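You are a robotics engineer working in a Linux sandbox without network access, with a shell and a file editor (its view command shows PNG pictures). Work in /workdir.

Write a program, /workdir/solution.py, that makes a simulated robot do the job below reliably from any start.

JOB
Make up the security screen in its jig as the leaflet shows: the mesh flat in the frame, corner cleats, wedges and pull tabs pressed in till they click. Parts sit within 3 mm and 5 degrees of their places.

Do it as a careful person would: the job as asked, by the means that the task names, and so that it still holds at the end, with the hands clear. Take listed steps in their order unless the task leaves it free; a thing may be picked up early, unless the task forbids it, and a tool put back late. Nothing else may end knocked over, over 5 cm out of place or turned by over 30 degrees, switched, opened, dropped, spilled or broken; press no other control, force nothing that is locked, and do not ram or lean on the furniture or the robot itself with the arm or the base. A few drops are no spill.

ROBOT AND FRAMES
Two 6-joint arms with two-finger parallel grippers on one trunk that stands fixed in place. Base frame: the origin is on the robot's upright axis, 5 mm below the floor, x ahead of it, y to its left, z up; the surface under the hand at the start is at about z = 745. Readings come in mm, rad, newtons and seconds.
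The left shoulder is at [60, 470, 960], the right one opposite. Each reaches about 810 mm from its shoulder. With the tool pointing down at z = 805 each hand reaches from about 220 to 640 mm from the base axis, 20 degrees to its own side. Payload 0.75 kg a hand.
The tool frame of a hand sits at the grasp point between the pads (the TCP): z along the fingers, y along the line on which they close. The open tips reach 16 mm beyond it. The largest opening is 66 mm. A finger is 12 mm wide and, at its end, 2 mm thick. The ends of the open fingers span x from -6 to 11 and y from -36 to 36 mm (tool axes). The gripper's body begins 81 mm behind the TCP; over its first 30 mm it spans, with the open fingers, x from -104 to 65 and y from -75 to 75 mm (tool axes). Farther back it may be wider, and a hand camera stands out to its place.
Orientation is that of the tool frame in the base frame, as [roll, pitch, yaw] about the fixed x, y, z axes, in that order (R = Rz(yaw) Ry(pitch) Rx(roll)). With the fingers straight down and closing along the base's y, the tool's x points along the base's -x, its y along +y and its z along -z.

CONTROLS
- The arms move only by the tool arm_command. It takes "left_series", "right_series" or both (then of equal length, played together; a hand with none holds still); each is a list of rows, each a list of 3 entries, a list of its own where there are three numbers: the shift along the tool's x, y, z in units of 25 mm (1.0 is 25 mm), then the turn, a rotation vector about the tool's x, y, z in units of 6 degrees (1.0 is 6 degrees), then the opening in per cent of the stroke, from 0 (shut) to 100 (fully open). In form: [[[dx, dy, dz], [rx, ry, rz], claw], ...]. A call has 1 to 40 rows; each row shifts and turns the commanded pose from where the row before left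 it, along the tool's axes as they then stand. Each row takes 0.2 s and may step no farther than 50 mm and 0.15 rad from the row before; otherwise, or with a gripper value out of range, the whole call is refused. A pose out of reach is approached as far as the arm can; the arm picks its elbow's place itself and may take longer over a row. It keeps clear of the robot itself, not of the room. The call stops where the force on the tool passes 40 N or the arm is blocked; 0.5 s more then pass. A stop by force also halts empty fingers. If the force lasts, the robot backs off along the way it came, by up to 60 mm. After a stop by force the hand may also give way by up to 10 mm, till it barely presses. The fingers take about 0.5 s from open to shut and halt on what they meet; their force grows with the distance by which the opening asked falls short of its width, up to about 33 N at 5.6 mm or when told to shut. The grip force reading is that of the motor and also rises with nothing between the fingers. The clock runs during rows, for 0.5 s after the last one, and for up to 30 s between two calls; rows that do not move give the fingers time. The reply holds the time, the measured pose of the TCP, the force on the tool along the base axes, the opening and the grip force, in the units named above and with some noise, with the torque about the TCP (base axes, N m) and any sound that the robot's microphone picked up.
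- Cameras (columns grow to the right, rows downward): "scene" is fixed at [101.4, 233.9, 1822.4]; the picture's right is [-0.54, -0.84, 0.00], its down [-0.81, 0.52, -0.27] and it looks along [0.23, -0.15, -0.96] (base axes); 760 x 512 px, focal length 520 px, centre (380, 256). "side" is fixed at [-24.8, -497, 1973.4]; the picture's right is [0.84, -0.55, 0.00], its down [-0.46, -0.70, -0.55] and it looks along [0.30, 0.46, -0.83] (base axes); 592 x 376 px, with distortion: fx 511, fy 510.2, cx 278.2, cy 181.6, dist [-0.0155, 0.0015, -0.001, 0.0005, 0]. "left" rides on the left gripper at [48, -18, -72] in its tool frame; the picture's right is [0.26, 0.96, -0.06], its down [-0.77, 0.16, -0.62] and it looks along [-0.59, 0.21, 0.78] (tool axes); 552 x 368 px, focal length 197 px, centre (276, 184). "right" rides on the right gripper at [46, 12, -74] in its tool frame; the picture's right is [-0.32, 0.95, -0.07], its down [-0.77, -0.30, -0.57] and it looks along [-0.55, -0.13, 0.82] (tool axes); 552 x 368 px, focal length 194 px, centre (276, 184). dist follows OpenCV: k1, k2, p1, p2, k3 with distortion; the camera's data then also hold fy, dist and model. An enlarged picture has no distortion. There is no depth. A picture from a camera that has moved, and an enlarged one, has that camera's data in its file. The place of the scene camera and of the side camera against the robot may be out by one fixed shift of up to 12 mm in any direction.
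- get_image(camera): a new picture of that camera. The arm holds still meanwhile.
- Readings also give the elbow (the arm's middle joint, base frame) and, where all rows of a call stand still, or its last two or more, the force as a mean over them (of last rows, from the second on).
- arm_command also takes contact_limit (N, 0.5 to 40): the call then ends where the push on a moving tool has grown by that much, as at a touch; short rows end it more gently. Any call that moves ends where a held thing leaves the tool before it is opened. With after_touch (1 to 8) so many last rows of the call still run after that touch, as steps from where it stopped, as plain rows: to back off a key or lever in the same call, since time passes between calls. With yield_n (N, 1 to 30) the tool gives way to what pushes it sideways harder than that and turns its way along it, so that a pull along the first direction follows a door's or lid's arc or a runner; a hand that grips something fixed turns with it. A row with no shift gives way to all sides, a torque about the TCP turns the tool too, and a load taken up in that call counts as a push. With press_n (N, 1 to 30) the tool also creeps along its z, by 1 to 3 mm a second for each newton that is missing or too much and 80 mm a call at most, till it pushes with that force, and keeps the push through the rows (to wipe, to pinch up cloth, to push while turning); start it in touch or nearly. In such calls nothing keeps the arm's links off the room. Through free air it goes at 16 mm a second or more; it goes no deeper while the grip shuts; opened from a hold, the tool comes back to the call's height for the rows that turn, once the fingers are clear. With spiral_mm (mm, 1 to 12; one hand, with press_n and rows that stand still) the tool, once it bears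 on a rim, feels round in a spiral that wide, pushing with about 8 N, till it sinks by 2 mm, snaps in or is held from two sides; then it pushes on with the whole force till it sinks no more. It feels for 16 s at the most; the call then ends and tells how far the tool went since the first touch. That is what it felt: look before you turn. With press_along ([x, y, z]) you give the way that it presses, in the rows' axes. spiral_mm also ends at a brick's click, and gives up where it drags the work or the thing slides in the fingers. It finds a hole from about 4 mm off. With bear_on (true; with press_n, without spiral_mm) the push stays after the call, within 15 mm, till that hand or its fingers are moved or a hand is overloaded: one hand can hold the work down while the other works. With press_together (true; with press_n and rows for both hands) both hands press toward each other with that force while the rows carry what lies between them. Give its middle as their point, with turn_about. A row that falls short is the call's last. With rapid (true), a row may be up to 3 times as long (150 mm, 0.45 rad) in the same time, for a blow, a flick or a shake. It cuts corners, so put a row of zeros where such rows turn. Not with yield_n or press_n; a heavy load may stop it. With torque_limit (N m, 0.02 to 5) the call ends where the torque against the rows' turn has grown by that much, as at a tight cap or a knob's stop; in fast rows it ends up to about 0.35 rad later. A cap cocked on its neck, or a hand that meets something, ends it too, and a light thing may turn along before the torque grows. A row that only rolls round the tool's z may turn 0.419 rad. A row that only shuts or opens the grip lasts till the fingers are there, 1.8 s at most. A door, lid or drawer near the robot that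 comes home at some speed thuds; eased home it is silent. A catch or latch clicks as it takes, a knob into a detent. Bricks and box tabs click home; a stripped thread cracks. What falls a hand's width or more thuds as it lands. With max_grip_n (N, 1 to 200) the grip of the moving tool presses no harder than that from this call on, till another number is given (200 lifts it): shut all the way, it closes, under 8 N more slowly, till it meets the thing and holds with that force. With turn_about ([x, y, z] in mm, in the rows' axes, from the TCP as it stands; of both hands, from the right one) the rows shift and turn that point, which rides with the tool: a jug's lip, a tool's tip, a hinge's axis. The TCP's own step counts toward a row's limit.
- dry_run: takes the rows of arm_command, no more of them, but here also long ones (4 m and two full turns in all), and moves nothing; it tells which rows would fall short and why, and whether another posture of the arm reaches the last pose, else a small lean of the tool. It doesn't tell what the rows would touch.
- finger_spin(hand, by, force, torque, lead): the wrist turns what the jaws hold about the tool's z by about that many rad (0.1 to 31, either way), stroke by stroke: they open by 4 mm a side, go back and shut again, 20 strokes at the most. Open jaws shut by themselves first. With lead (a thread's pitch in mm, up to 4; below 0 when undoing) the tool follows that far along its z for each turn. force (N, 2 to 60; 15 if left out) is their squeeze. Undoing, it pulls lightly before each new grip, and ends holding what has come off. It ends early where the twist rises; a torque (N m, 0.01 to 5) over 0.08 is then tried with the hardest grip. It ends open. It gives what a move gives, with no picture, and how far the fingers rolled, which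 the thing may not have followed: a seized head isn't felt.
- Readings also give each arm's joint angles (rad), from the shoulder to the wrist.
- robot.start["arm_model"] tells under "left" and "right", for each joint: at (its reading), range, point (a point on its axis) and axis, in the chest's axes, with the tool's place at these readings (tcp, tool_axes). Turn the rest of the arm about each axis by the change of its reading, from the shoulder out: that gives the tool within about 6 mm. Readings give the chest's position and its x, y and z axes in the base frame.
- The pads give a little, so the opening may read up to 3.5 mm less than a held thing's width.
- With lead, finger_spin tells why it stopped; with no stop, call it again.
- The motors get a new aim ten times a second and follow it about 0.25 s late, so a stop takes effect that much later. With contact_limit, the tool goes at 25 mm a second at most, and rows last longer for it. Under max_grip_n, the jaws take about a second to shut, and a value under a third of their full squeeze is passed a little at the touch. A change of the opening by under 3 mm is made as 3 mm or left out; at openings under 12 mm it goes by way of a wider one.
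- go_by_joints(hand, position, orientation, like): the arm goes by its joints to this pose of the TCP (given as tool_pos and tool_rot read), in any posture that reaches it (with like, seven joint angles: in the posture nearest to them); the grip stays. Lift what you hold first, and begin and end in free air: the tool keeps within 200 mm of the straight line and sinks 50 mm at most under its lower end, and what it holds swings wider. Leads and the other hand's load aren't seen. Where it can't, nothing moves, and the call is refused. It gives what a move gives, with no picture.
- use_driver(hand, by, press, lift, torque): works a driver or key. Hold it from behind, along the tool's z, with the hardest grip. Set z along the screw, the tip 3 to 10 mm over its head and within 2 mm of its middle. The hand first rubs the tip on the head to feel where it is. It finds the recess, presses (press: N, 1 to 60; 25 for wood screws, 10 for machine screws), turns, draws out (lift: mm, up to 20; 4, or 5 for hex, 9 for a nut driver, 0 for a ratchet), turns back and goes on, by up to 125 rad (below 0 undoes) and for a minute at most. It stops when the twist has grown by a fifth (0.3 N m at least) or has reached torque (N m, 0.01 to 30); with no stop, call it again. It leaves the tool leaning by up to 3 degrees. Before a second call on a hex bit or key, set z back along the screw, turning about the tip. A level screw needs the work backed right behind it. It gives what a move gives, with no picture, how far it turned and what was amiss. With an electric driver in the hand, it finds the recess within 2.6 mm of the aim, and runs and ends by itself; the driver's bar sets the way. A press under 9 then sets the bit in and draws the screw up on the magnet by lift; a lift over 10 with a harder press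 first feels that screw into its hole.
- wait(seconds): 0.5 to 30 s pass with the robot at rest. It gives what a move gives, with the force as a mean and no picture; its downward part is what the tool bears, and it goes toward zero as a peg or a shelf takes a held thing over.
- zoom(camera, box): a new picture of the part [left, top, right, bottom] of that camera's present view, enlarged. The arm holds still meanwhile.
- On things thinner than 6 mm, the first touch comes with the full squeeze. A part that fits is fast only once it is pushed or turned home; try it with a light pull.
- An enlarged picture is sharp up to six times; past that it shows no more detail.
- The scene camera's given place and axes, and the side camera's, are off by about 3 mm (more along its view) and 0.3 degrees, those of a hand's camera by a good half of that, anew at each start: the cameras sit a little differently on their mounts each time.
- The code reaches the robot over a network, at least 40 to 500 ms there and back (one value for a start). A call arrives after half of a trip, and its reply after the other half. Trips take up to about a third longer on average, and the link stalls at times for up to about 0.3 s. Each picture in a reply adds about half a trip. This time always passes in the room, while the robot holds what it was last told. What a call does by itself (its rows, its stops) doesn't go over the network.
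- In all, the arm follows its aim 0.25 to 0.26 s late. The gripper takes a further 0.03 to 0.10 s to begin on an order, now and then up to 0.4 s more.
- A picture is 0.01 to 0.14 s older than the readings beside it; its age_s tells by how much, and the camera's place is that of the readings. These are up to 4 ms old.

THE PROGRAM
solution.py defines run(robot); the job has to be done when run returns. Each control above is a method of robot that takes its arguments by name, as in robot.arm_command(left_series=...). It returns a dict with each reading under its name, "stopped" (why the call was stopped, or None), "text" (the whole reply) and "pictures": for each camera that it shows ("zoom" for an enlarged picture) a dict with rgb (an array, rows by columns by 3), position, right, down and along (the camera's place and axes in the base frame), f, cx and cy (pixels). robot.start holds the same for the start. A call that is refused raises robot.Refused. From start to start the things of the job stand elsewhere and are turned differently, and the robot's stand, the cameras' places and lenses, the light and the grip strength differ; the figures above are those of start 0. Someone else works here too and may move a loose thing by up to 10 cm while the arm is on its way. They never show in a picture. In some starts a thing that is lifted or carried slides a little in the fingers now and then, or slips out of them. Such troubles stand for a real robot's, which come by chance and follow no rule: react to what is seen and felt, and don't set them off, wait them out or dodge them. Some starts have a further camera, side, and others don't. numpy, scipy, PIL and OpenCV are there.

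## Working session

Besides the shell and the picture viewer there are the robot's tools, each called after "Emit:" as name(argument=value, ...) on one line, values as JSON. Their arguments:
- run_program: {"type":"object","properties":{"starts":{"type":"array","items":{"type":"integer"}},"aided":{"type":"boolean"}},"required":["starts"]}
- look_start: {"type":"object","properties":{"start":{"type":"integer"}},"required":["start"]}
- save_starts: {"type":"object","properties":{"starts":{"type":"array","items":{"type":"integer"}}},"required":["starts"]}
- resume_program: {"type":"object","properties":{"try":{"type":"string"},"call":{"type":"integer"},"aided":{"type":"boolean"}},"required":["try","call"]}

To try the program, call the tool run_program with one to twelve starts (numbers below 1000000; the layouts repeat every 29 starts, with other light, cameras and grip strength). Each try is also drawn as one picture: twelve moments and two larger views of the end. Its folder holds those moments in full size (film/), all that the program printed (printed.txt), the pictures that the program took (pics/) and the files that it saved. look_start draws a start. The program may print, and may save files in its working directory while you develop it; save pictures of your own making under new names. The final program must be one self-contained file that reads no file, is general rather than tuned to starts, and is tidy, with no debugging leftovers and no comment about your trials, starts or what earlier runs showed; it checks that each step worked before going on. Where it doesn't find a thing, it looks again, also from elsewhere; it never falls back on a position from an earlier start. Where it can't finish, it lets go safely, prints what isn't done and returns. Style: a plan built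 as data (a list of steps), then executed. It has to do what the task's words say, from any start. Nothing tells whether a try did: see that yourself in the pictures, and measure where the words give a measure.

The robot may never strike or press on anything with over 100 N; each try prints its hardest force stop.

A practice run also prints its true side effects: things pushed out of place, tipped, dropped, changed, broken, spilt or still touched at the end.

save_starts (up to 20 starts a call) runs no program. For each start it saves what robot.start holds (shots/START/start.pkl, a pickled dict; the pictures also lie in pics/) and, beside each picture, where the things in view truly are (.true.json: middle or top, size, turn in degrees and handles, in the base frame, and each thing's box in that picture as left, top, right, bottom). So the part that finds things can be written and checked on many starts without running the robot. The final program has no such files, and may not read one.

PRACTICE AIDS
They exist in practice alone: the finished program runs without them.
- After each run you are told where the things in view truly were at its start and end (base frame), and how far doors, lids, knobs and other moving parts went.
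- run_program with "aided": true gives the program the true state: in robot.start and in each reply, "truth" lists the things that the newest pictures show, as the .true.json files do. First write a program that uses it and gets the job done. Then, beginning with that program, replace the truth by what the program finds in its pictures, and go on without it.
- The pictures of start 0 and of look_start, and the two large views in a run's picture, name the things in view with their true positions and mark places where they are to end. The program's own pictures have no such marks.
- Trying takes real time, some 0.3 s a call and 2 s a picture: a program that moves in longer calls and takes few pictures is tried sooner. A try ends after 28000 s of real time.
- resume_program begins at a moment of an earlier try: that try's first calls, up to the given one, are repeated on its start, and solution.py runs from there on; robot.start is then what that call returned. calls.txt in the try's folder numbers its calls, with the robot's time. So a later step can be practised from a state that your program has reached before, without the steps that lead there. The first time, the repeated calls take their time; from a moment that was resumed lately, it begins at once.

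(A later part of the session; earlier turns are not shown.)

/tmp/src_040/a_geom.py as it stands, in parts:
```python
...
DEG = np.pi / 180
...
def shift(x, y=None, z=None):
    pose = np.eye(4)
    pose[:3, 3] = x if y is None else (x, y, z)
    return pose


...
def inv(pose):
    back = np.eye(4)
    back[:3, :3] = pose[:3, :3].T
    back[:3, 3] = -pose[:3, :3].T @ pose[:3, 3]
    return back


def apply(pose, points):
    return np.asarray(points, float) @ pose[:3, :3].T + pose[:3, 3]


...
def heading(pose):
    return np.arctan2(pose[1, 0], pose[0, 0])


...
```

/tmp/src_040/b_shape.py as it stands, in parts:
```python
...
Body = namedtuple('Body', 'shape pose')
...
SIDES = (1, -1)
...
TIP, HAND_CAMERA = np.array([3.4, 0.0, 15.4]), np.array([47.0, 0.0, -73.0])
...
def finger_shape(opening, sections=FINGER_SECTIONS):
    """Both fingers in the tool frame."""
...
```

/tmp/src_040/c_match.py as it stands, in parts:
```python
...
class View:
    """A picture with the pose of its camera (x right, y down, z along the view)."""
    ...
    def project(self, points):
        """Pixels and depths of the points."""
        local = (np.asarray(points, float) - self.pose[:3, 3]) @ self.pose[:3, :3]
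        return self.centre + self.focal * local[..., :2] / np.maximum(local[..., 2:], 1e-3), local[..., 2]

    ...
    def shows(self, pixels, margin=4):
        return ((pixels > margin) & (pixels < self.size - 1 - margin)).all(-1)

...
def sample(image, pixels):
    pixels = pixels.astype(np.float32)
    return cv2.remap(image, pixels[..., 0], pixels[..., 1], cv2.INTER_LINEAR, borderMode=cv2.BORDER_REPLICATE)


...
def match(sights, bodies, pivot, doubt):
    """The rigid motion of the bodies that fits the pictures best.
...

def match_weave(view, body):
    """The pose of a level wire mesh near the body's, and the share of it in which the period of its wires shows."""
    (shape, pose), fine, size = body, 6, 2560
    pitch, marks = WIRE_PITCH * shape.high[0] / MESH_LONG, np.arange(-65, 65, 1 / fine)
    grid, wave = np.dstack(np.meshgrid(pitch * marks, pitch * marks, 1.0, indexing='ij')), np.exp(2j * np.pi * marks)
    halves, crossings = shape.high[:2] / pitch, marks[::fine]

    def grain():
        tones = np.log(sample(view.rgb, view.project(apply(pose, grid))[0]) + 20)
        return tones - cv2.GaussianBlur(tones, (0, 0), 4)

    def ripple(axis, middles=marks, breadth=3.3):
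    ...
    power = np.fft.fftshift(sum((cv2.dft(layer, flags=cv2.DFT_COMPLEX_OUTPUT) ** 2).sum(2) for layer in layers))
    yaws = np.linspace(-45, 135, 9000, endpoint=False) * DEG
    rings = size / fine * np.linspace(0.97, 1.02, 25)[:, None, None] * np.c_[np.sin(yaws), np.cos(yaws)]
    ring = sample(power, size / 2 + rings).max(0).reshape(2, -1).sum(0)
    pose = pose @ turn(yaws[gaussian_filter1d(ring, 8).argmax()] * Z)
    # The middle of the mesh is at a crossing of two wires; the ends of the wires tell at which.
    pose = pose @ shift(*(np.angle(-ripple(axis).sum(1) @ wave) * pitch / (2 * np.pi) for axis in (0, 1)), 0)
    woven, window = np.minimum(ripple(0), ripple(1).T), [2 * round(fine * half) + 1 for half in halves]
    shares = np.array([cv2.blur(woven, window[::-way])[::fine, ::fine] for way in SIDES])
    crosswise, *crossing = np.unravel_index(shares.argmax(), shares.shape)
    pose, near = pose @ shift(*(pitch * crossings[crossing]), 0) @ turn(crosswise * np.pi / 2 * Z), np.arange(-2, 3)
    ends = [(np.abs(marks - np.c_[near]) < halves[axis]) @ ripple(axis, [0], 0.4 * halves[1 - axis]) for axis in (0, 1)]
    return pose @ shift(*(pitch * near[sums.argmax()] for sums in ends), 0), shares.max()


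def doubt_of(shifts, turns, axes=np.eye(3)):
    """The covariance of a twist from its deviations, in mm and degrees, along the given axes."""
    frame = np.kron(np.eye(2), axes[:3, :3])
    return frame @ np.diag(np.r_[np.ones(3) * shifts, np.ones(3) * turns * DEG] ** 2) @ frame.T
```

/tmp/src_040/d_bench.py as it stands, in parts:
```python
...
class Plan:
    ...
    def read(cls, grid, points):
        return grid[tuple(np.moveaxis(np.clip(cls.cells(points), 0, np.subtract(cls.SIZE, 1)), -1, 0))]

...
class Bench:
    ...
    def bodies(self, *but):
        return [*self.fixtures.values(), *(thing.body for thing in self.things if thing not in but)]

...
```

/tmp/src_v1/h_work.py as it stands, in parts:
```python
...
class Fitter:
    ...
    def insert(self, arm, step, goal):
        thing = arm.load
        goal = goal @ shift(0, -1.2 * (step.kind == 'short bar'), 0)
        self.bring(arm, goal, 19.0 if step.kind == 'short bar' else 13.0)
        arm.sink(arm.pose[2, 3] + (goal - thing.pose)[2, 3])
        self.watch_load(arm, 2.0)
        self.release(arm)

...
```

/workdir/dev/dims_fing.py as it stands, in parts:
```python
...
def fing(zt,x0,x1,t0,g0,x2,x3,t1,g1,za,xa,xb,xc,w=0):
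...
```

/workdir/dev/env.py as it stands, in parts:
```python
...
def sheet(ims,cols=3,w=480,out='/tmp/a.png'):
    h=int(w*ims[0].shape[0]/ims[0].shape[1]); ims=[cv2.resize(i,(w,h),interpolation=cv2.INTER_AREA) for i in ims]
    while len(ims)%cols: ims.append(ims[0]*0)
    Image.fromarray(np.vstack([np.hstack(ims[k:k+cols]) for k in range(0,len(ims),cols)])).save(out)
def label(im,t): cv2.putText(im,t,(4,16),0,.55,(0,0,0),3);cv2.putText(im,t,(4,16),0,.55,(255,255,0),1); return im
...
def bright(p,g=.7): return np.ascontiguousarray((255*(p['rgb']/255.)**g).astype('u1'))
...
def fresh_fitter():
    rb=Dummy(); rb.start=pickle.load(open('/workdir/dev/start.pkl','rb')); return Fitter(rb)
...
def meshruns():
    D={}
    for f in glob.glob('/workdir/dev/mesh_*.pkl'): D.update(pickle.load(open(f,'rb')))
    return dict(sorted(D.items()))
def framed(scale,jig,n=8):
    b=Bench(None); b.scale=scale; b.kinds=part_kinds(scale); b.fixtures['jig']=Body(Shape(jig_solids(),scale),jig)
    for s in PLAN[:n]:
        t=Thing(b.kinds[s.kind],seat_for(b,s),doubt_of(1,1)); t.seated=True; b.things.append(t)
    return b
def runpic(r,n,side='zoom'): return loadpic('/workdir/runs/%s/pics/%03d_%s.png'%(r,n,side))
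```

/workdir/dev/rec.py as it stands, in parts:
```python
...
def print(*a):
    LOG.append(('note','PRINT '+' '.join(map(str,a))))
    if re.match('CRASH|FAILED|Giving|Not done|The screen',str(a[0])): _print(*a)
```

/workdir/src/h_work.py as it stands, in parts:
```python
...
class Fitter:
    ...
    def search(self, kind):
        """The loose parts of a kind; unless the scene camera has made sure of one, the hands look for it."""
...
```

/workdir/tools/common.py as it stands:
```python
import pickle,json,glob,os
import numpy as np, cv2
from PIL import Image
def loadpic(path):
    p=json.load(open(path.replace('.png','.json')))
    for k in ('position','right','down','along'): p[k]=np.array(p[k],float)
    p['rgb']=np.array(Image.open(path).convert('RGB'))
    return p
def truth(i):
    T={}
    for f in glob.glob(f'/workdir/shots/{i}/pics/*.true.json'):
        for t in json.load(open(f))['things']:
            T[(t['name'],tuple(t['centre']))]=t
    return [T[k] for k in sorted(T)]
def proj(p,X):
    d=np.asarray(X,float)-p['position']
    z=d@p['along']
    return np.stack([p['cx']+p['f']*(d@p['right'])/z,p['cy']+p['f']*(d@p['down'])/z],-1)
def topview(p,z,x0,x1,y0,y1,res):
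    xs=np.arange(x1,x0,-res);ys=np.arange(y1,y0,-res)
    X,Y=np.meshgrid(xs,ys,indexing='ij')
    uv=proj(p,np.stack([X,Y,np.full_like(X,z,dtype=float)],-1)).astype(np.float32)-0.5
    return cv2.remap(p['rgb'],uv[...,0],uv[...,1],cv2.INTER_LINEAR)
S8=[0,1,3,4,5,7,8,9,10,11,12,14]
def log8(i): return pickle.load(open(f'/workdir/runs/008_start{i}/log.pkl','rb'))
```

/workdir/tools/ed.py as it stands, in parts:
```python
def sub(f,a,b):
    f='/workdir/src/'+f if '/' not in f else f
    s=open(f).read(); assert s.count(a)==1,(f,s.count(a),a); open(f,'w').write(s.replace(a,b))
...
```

```bash
cd /workdir && cat > dev/t_release.py <<'EOF'
exec(open('/workdir/dev/env.py').read())
out={}
f0=fresh_fitter(); mounts={a.side:a.calibration.mount for a in f0.arms}
def tool_of(v,side,w,b):
    tool=v.told@inv(mounts[side]); fing=Body(finger_shape(w),tool)
    m=match([(v,[])],[fing],v.told[:3,3],doubt_of(3,4)); fing=Body(fing.shape,m.motion@tool)
    m=match([(v,[])],[fing],v.told[:3,3],doubt_of(2,2)); fing=Body(fing.shape,m.motion@fing.pose); fs=m.share
    m=match([(v,[fing])],b.bodies(),apply(fing.pose,TIP),doubt_of(9,3))
    return inv(b.jig)@inv(m.motion)@fing.pose,fs,m.share
for r,(s,jig,Zs,H) in list(meshruns().items())[int(sys.argv[1])::2]:
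    if not Zs or len(sys.argv)>2 and not re.search(sys.argv[2],r): continue
    b=framed(s,jig); hs=[h for h in H if h[0]<Zs[0]]; n,side=hs[-1]
    T,fs,sh=tool_of(View(runpic(r,n,side)),side,28,b); tips=apply(T,TIP+np.outer(SIDES,14*Y)); low=tips[tips[:,2].argmin()]
    print(r[:3],r[-3:],n,side[0],'fit %.2f %.2f'%(fs,sh),'low tip: beyond mesh end %.1f, y %.0f, over bar %.1f'%(abs(low[0])-90*s,low[1],low[2]-14*s),'pitch %.0f way %.0f roll %.0f'%(np.arcsin(-T[2,2])/DEG,np.arctan2(T[1,2],T[0,2])/DEG,np.arcsin(T[2,0])/DEG),flush=True)
EOF
(python3 dev/t_release.py 0 > /tmp/r0 & python3 dev/t_release.py 1 >/tmp/r1; wait); cat /tmp/r0 /tmp/r1 | sort | python3 -c "
import sys,pickle
D={**pickle.load(open('/tmp/wv_old0.pkl','rb')),**pickle.load(open('/tmp/wv_old1.pkl','rb'))}
print('start pic fits | tip beyond mesh end, y, over bar | pitch way roll -> landing')
for l in sys.stdin:
    w=l.replace(',','').split(); print(w[1],w[2],w[5],w[6],'|',w[12],w[14],w[17],'|',w[19],w[21],w[23],'-> %.0f %.0f %.0f'%D[w[0]+'_start'+w[1]][0][2:])
"; grep -n "^TIP\|TIP *=" src/*.py | head -2; sed -n '/^FINGER_SECTIONS/,/^$/p' src/b_shape.py
```

```text
start pic fits | tip beyond mesh end, y, over bar | pitch way roll -> landing
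320 563 0.33 0.54 | -8.8 -1 3.0 | 46 -179 2 -> -10 -1 0
321 445 0.43 0.56 | -2.8 -42 13.1 | 41 152 -0 -> -0 0 -0
322 522 0.38 0.59 | -7.5 -23 4.8 | 44 161 -0 -> -10 4 -0
324 511 0.31 0.55 | -7.6 -8 -4.4 | 42 -173 0 -> 4 -0 -1
325 446 0.28 0.52 | -11.5 -32 4.5 | 41 152 0 -> -15 -6 2
327 572 0.37 0.35 | -5.7 -39 4.8 | 41 162 1 -> -1 -1 -0
328 411 0.35 0.44 | -6.7 -24 2.9 | 42 163 1 -> -0 -0 -1
331 440 0.25 0.37 | -15.2 -29 -1.9 | 44 163 3 -> -10 -1 0
332 447 0.26 0.50 | -11.4 -21 0.3 | 43 164 3 -> -8 0 -1
333 490 0.24 0.34 | -13.8 -19 -1.1 | 38 -179 -1 -> 4 0 -0
339 481 0.23 0.50 | -1.9 3 -10.8 | 46 136 5 -> -9 1 -1
340 522 0.25 0.37 | -9.1 -35 -1.4 | 41 166 -1 -> 2 -3 -1
348 402 0.26 0.49 | -13.0 -20 4.4 | 44 -175 6 -> 8 1 0
352 474 0.28 0.56 | -10.4 0 -2.7 | 42 -178 3 -> 1 -4 -1
355 582 0.39 0.45 | -6.6 -22 1.5 | 43 162 0 -> 1 0 -1
358 445 0.23 0.56 | -9.0 -41 4.3 | 52 150 5 -> 6 107 -87
359 474 0.34 0.58 | -5.9 -3 0.1 | 44 -178 3 -> -1 -3 -0
363 455 0.27 0.58 | -10.6 -9 -8.7 | 42 -170 -0 -> 0 -4 -1
364 473 0.24 0.49 | -12.0 -16 0.8 | 43 164 4 -> -9 -0 -0
365 504 0.27 0.54 | -3.5 -46 9.0 | 47 153 2 -> -0 -3 -0
366 578 0.27 0.37 | -6.0 -28 0.6 | 44 176 -2 -> -9 1 0
367 572 0.41 0.33 | -6.6 -39 3.0 | 41 162 0 -> 1 -0 -1
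370 507 0.28 0.51 | -10.5 -19 -0.3 | 41 162 2 -> 2 1 -1
371 487 0.34 0.43 | -76.4 -47 -0.5 | 41 54 0 -> 5 16 -5
372 495 0.30 0.48 | -12.0 -20 -1.7 | 45 164 3 -> -9 -3 -0
373 510 0.36 0.59 | -9.3 -19 -2.1 | 41 162 1 -> -9 1 -1
374 468 0.33 0.57 | -10.2 2 -1.6 | 40 -179 0 -> -9 0 0
375 478 0.26 0.53 | -9.8 -20 0.6 | 45 165 4 -> -0 0 -1
376 495 0.19 0.53 | -14.0 -1 -7.4 | 43 -170 3 -> 2 1 1
377 461 0.35 0.55 | -8.5 -1 3.2 | 41 -180 1 -> -10 0 -1
384 554 0.36 0.36 | -8.9 -29 -0.5 | 43 163 2 -> -10 -2 -1
394 559 0.30 0.51 | -6.0 -48 8.7 | 45 153 1 -> 8 -6 -5
395 465 0.26 0.51 | -11.1 -22 -3.7 | 42 -180 1 -> -10 -0 2
396 482 0.30 0.30 | -10.4 -33 -0.2 | 43 164 4 -> -8 2 -1
397 520 0.18 0.41 | -7.4 -2 -8.2 | 44 137 3 -> -8 -0 -0
387 564 0.33 0.53 | -2.9 -39 9.4 | 50 145 3 -> 12 -6 -14
407 718 0.33 0.53 | -3.4 -2 6.4 | 46 -178 4 -> 137 67 31
409 456 0.37 0.52 | -10.7 -21 1.7 | 45 163 2 -> -0 0 -0
412 481 0.34 0.53 | -8.0 -37 7.1 | 41 151 -0 -> -9 -1 -1
414 530 0.25 0.41 | -9.2 -25 -2.6 | 43 166 1 -> 171 175 90
416 483 0.32 0.52 | -5.9 -44 11.9 | 48 144 0 -> 16 -30 -18
419 472 0.29 0.45 | -12.2 -17 -3.6 | 42 162 2 -> -10 1 -1
421 454 0.30 0.55 | -11.5 1 -3.3 | 41 -180 1 -> -0 -3 -0
424 452 0.27 0.46 | -9.7 -24 -3.8 | 46 -174 8 -> 11 16 12
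427 462 0.32 0.44 | -9.0 -25 1.3 | 44 165 6 -> 5 -4 -1
430 504 0.28 0.55 | -8.9 -19 0.6 | 44 165 4 -> -1 0 -0
433 459 0.38 0.53 | -12.5 -24 5.8 | 41 163 1 -> 16 -7 -8
src/b_shape.py:177:TIP, HAND_CAMERA = np.array([3.4, 0.0, 15.4]), np.array([47.0, 0.0, -73.0])
FINGER_SECTIONS = ((15.4, -1.3, 8.6, -0.1, 0.7), (-30, -16.3, 17.9, 3.6, 20.5), (-62, -30, 26, 5, 36))
```

```bash
cd /workdir && cat > /tmp/t.py <<'EOF'
exec(open('/workdir/dev/env.py').read())
L=[('043_start407',718),('041_start358',445),('043_start416',483),('043_start387',564),('043_start433',459),('042_start394',559),('040_start321',445),('042_start377',461),('043_start409',456)]
sheet([label(bright(runpic(r,n,'right'),.55),r[-3:]) for r,n in L],3,520)
EOF
python3 /tmp/t.py
```

```text
(no output)
```

View /tmp/a.png

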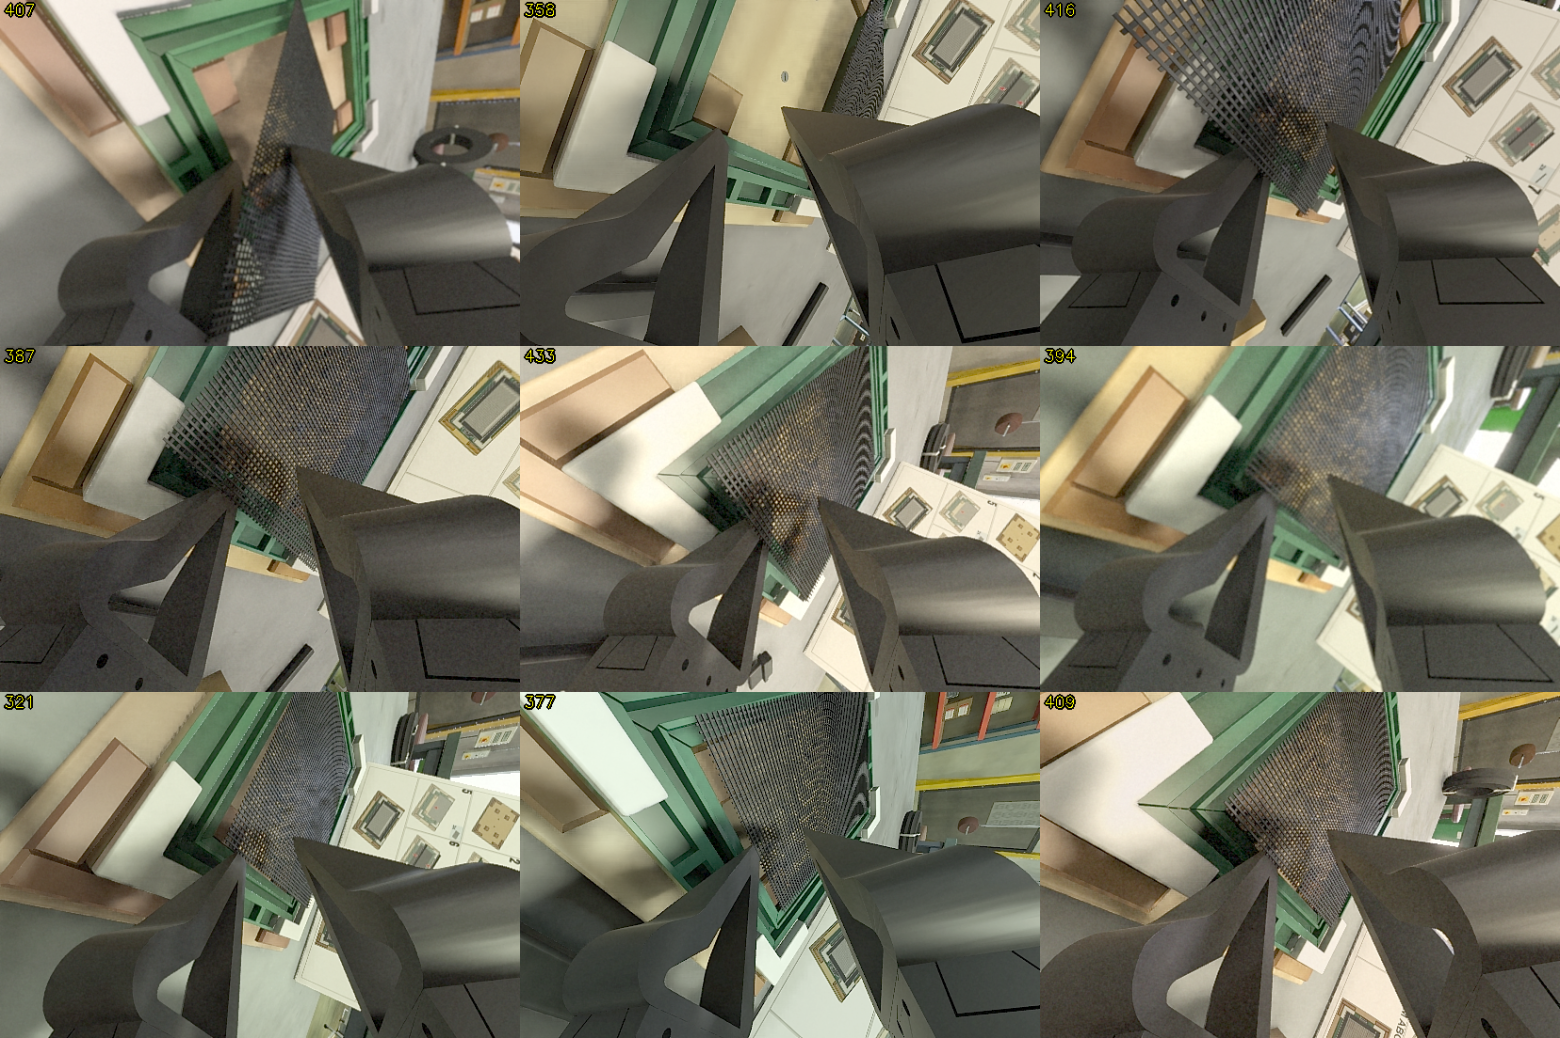

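```bash
cd /workdir && cat > /tmp/t.py <<'EOF'
exec(open('/workdir/dev/env.py').read())
D=meshruns(); ims=[]
for r in ('043_start407','041_start358','043_start416'):
    s,j,Zs,H=D[r]; hs=[h for h in H if h[0]<Zs[0]][-4:-1]
    ims+=[label(bright(runpic(r,n,sd),.55),'%s %d'%(r[-3:],n)) for n,sd in hs]
sheet(ims,3,520)
EOF
python3 /tmp/t.py; cat dev/dbg.py; cat dev/rec.py | head -60
```

```text
import pickle,os
np.set_printoptions(linewidth=200,suppress=True,precision=1)
def note(*a): LOG.append(('note',' '.join(str(x) for x in a)))
def tw(a,b,about=None):
    t=twist_between(a,b,about); return np.r_[t[:3],t[3:]/DEG]
_arr=Arm.arrive
def arrive(s,pose,*a,**k):
    _arr(s,pose,*a,**k); LOG.append(('move','arrive %s lag %s'%(tw(pose,s.pose),((joints_of(s.side,s.aim)-s.joints)*1000).round().astype(int))))
Arm.arrive=arrive
_gl=Arm.glide
def glide(s,step,*a,**k):
    p=shift(step)@s.pose; r=_gl(s,step,*a,**k); LOG.append(('move','glide %s err %s'%(step,tw(p,s.pose)))); return r
Arm.glide=glide
def save_state(f):
    b=f.bench
    A=[({k:v for k,v in vars(a).items() if k not in('robot','calibration','load')},vars(a.calibration),a in f.parked,a in f.calibrated) for a in f.arms]
    T=[{**vars(t),'kind':t.kind.name} for t in b.things]
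    LOG.append(('state',pickle.dumps((A,T,(b.footprints,np.packbits(b.beyond_table),b.earlier.tones.astype('f2')),b.scale,{k:v.pose for k,v in b.fixtures.items()}))))
def load_state(f,blob):
    A,T,fp,s,F=pickle.loads(blob)
    b=f.bench
    if isinstance(fp,tuple):
        fp,bt,tn=fp; b.beyond_table=np.unpackbits(bt).reshape(Plan.SIZE)>0; b.earlier=Plan.__new__(Plan); b.earlier.tones=tn.astype('f4')
    b.footprints=fp; b.scale=s; b.kinds=part_kinds(s)
    b.fixtures.update({k:Body({'jig':Shape(jig_solids(),s),'leaflet':Shape(leaflet_solids()),'rest':Shape(rest_solids())}[k],v) for k,v in F.items() if k in('jig','leaflet','rest')})
    b.things=[]
    for d in T:
        t=Thing(None,None,None); vars(t).update(d); t.kind=b.kinds[t.kind]; b.things.append(t)
    for a,(v,c,p,k) in zip(f.arms,A):
        vars(a).update(v); vars(a.calibration).update(c)
        if p: f.parked.add(a)
        if k: f.calibrated.add(a)
RESUME=[]; LAST=99
_co=Fitter.carry_out; _init=Fitter.__init__
def init(f,robot):
    _init(f,robot); f.skip=0
    if robot.start['time']>1:
        for run_ in RESUME:
            t=None
            for l in pickle.load(open('/workdir/runs/%s/log.pkl'%run_,'rb')):
                if l[0]=='call' and isinstance(l[4],dict): t,n=l[4].get('time'),l[1]
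                if l[0]=='state' and t and abs(t-robot.start['time'])<.15 and not f.skip: load_state(f,l[1]); f.skip=sum(t.seated for t in f.bench.things); robot.n=n
        assert f.skip,'no state'
def carry_out(f,step):
    k=[s.title for s in PLAN].index(step.title)
    if k<f.skip or k>LAST: return
    note('STEP',k,step.title); _co(f,step); save_state(f)
Fitter.carry_out=carry_out; Fitter.__init__=init
def logged(cls,name,fmt):
    old=getattr(cls,name)
    def new(s,*a,**k):
        try: r=old(s,*a,**k)
        except Trouble as e: note('  !',name,e); raise
        note('  ',name,fmt(s,r,*a)); return r
    setattr(cls,name,new)
def seat_of(f): return f.bench.jig@shift((f.bench.scale-1)*f.step.place[:3,3])@f.step.place
def off(f,t):
    g=nearest_alike(t,seat_of(f)); return tw(np.eye(4),inv(g)@t.pose,t.kind.shape.middle)
def gtxt(m): return '%s cost %.1f at %s z %s'%(m.arm.side,m.cost,apply(m.grip.pose,TIP),np.degrees(np.arcsin(m.grip.pose[:2,2])).round())
for n in ('seat','spread'): logged(Fitter,n,lambda f,r,m:'%s off %s click %s'%(gtxt(m),off(f,m.thing),m.thing.clicked))
for n in ('relay','haul','tumble','rescue'): logged(Fitter,n,lambda f,r,m:'%s to %s'%(gtxt(m),m.thing.middle))
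logged(Fitter,'pick',lambda f,r,m:'w %.1f in hand %s'%(m.arm.width,tw(np.eye(4),m.grip.pose@m.arm.load_in_tool,apply(m.grip.pose,TIP))))
logged(Fitter,'touch',lambda f,r,*a:'%.1f'%r)
logged(Fitter,'lower',lambda f,r,m,*a:'%s'%tw(np.eye(4),inv(m.goal)@m.arm.pose@m.arm.load_in_tool,m.thing.kind.shape.middle))
logged(Fitter,'inspect',lambda f,r,a,t:'%s'%off(f,t))
logged(Fitter,'watch_sheet',lambda f,r,t:'%s %s'%(off(f,t),np.array(misfit(t,seat_of(f)))))
logged(Fitter,'survey',lambda f,r,*a:' '.join('%s%.1f%s%s'%(''.join(w[0] for w in t.kind.name.split())+'?'*bool(t.unclear),t.merit,t.middle.round().astype(int),'' if t.pose[2,2]>.95 else '/%d'%np.degrees(np.arccos(t.pose[2,2]))) for t in f.bench.things if not t.seated and t.kind.name==f.step.kind))
logged(Arm,'press',lambda a,r,F:'%s %s'%(F,r))
def true_of(t):
    for l in LOG[::-1]:
        if l[0]=='call' and isinstance(l[4],dict) and l[4].get('pictures'):
            T=[(np.linalg.norm(np.array(x['centre'])-t.middle),k,x) for k,x in enumerate(l[4].get('truth',[])) if t.kind.name.split()[-1] in x['name'] and 'board' not in x['name'] and 'rest' not in x['name']]
            if not T: return ''
            x=min(T)[2]; return 'TRUE d%s tilt %d vs %.0f'%((np.array(x['centre'])-t.middle).round().astype(int),x['tilt'],np.degrees(np.arccos(min(1,t.pose[2,2]))))
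logged(Fitter,'watch_load',lambda f,r,a,*x:true_of(a.load))
logged(Fitter,'review',lambda f,r,a,t,s:'%s %s %s'%(r,off(f,t),true_of(t)))
import pickle,traceback,time
CAP=1400
SIDE=open('side.bin','w+b')
class Lazy:
    def __init__(s,b): SIDE.seek(0,2); s.a,s.n=SIDE.tell(),len(b); SIDE.write(b.tobytes())
    def __reduce__(s): SIDE.seek(s.a); return np.frombuffer,(SIDE.read(s.n),'u1')
_run=run; _match=match; LOG=[]
SHAPES={}; LASTPIC=[0]; _vi=View.__init__; _wo=View.woven
def vinit(s,*a,**k): _vi(s,*a,**k); s.n=LASTPIC[0]; s.wov=None
def woven(s,*a): v=_wo(s,*a); v.wov=a; return v
View.__init__=vinit; View.woven=woven; _si=Shape.__init__
def sinit(s,solids,scale=1.0): _si(s,solids,scale); s.key=len(SHAPES); SHAPES[s.key]=([tuple(x) for x in solids],scale)
Shape.__init__=sinit; LOG.append(('shapes',SHAPES))
def match(sights,bodies,pivot,doubt):
    m=_match(sights,bodies,pivot,doubt); t=twist_between(np.eye(4),m.motion,pivot); B=lambda bs:[(b.shape.key,b.pose.astype('f4')) for b in bs]
    who=[f.name for f in traceback.extract_stack()[:-1] if f.name not in('new','<genexpr>')]
    LOG.append(('match','.'.join(who[-2:]),m.share,m.count,t,([(v.n,v.wov,v.pose.copy(),B(o)) for v,o in sights],B(bodies),np.array(pivot),doubt.copy()),m.score)); return m
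class Rec:
    def __init__(s,r): s.r=r; s.start=r.start; s.Refused=r.Refused; s.n=0; LOG.append(('start',s.strip(r.start)))
    def strip(s,r):
        d=dict(r)
        if d.get('pictures'): d['pictures']={k:{a:(Lazy(cv2.imencode('.png',np.asarray(b))[1]) if a=='rgb' else b) for a,b in p.items()} for k,p in d['pictures'].items()}
        return d
    def __getattr__(s,name):
        def call(**k):
            if s.n>CAP: raise SystemExit('call cap')
            s.n+=1; LASTPIC[0]=s.n; who=[f.name for f in traceback.extract_stack()[-10:-1]]
            try: r=getattr(s.r,name)(**k)
            except s.r.Refused as e: LOG.append(('call',s.n,name,k,str(e),who)); raise
            LOG.append(('call',s.n,name,k,s.strip(r),who)); return r
        return call
def run(robot):
    try: _run(Rec(robot))
    except Exception: print('CRASH',traceback.format_exc(limit=-2)[-420:])
    finally:
        with open('log.pkl','wb') as fh: p=pickle.Pickler(fh); p.fast=True; p.dump(LOG)
        SIDE.truncate(0)

_print=print
def print(*a):
    LOG.append(('note','PRINT '+' '.join(map(str,a))))
    if re.match('CRASH|FAILED|Giving|Not done|The screen',str(a[0])): _print(*a)
```

View /tmp/a.png

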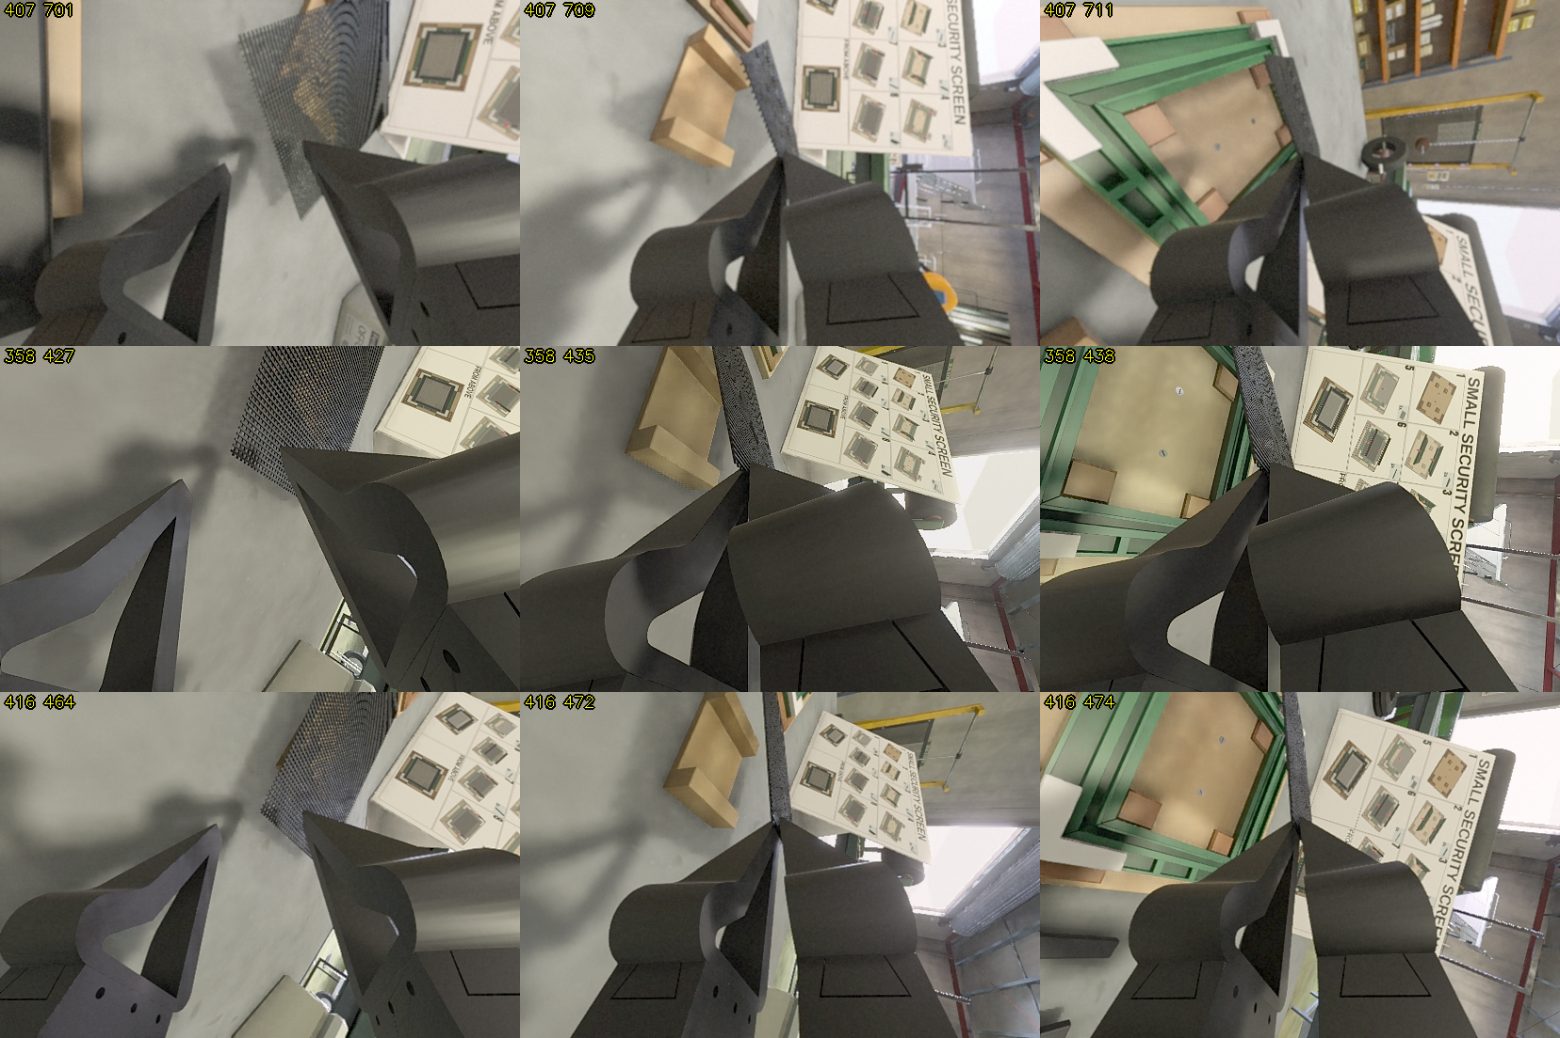

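```bash
cd /workdir && sed -n '/^def top_spots/,/^def touches/p' src/g_plan.py; cat > /tmp/e.py <<'EOF'
import sys; sys.path.insert(0,'tools')
from ed import sub
sub('c_match.py','''        tones = np.log(sample(view.rgb, view.project(apply(pose, grid))[0]) + 20)
        return tones - cv2.GaussianBlur(tones, (0, 0), 4)
''','''        pixels = view.project(apply(pose, grid))[0]
        tones = np.log(sample(view.rgb, pixels) + 20)
        return (tones - cv2.GaussianBlur(tones, (0, 0), 4)) * view.shows(pixels)[..., None]
''')
sub('c_match.py','''    shares = np.array([cv2.blur(woven, window[::-way])[::fine, ::fine] for way in SIDES])
''','''    shares = np.array([cv2.blur(woven, window[::-way], borderType=cv2.BORDER_CONSTANT)[::fine, ::fine] for way in SIDES])
''')
EOF
python3 /tmp/e.py; cat > /tmp/t.py <<'EOF'
exec(open('/workdir/dev/env.py').read())
src=open('/workdir/src/c_match.py').read(); src=src[src.index('def match_weave'):src.index('def doubt_of')].replace("    crosswise, *cr","    KEEP.append(woven)\n    crosswise, *cr"); KEEP=[]; exec(src)
D=meshruns(); ims=[]; maps=[]
for r,k in (('043_start414',0),('041_start358',0),('041_start358',2),('043_start407',0),('040_start324',0)):
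    s,j,Zs,H=D[r]; b=framed(s,j); v=View(runpic(r,Zs[k])); sh=b.kinds['mesh'].shape; p,share=match_weave(v,Body(sh,j@shift(12.7*s*Z))); q=inv(j)@p
    print(r,k,round(share,2),q[:2,3],heading(q)/DEG); im=bright(runpic(r,Zs[k])); cv2.polylines(im,[cv2.convexHull(np.int32(v.project(apply(p,sh.corners))[0]))],1,(255,0,0),2); ims.append(im)
    m=np.zeros((512,760,3),'u1'); m[:,:512]=cv2.resize(np.uint8(KEEP[-1]*255),(512,512))[...,None]; maps.append(m)
sheet(ims+maps,5,320)
EOF
python3 /tmp/t.py
```

```text
def top_spots(kind):
    """Where the fingertips may press on a part, with the costs."""
    x, y, z = kind.shape.high
    if kind.name == 'cleat':
        return [(x * a, y * b, z, 0) for a, b in ((0.18, 0.18), (0.6, 0.16), (0.16, 0.6))]
    if kind.name == 'mesh':
        return [(a, b, z, (a * a + b * b) / 50 ** 2) for a in (0, 25, -25, 50, -50) for b in (0, 20, -20)]
    if 'bar' in kind.name:
        return [(*spot, cost + extra) for across, extra in ((0.5 * y, 0), (0.1 * y, 3), (0.79 * y, 3))
                for *spot, cost in spots_along((x - across - 6) * np.array((0, 0.45, 0.9)), across, z, 70)]
    return spots_along([0] if kind.name == 'tab' else x * np.array((0, 0.35, 0.7)), 0, z, 70)


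def touches(spots, opening=0.0):
043_start414 0 0.54 [-0.6  -1.54] -0.6399999999999991
041_start358 0 0.53 [ 4.75 76.03] 2.9200000000000035
041_start358 2 0.52 [-9.3  47.85] 84.74
043_start407 0 0.68 [73.27 25.46] 31.379999999999995
040_start324 0 0.55 [ 3.87 -0.43] -1.039999999999995
```

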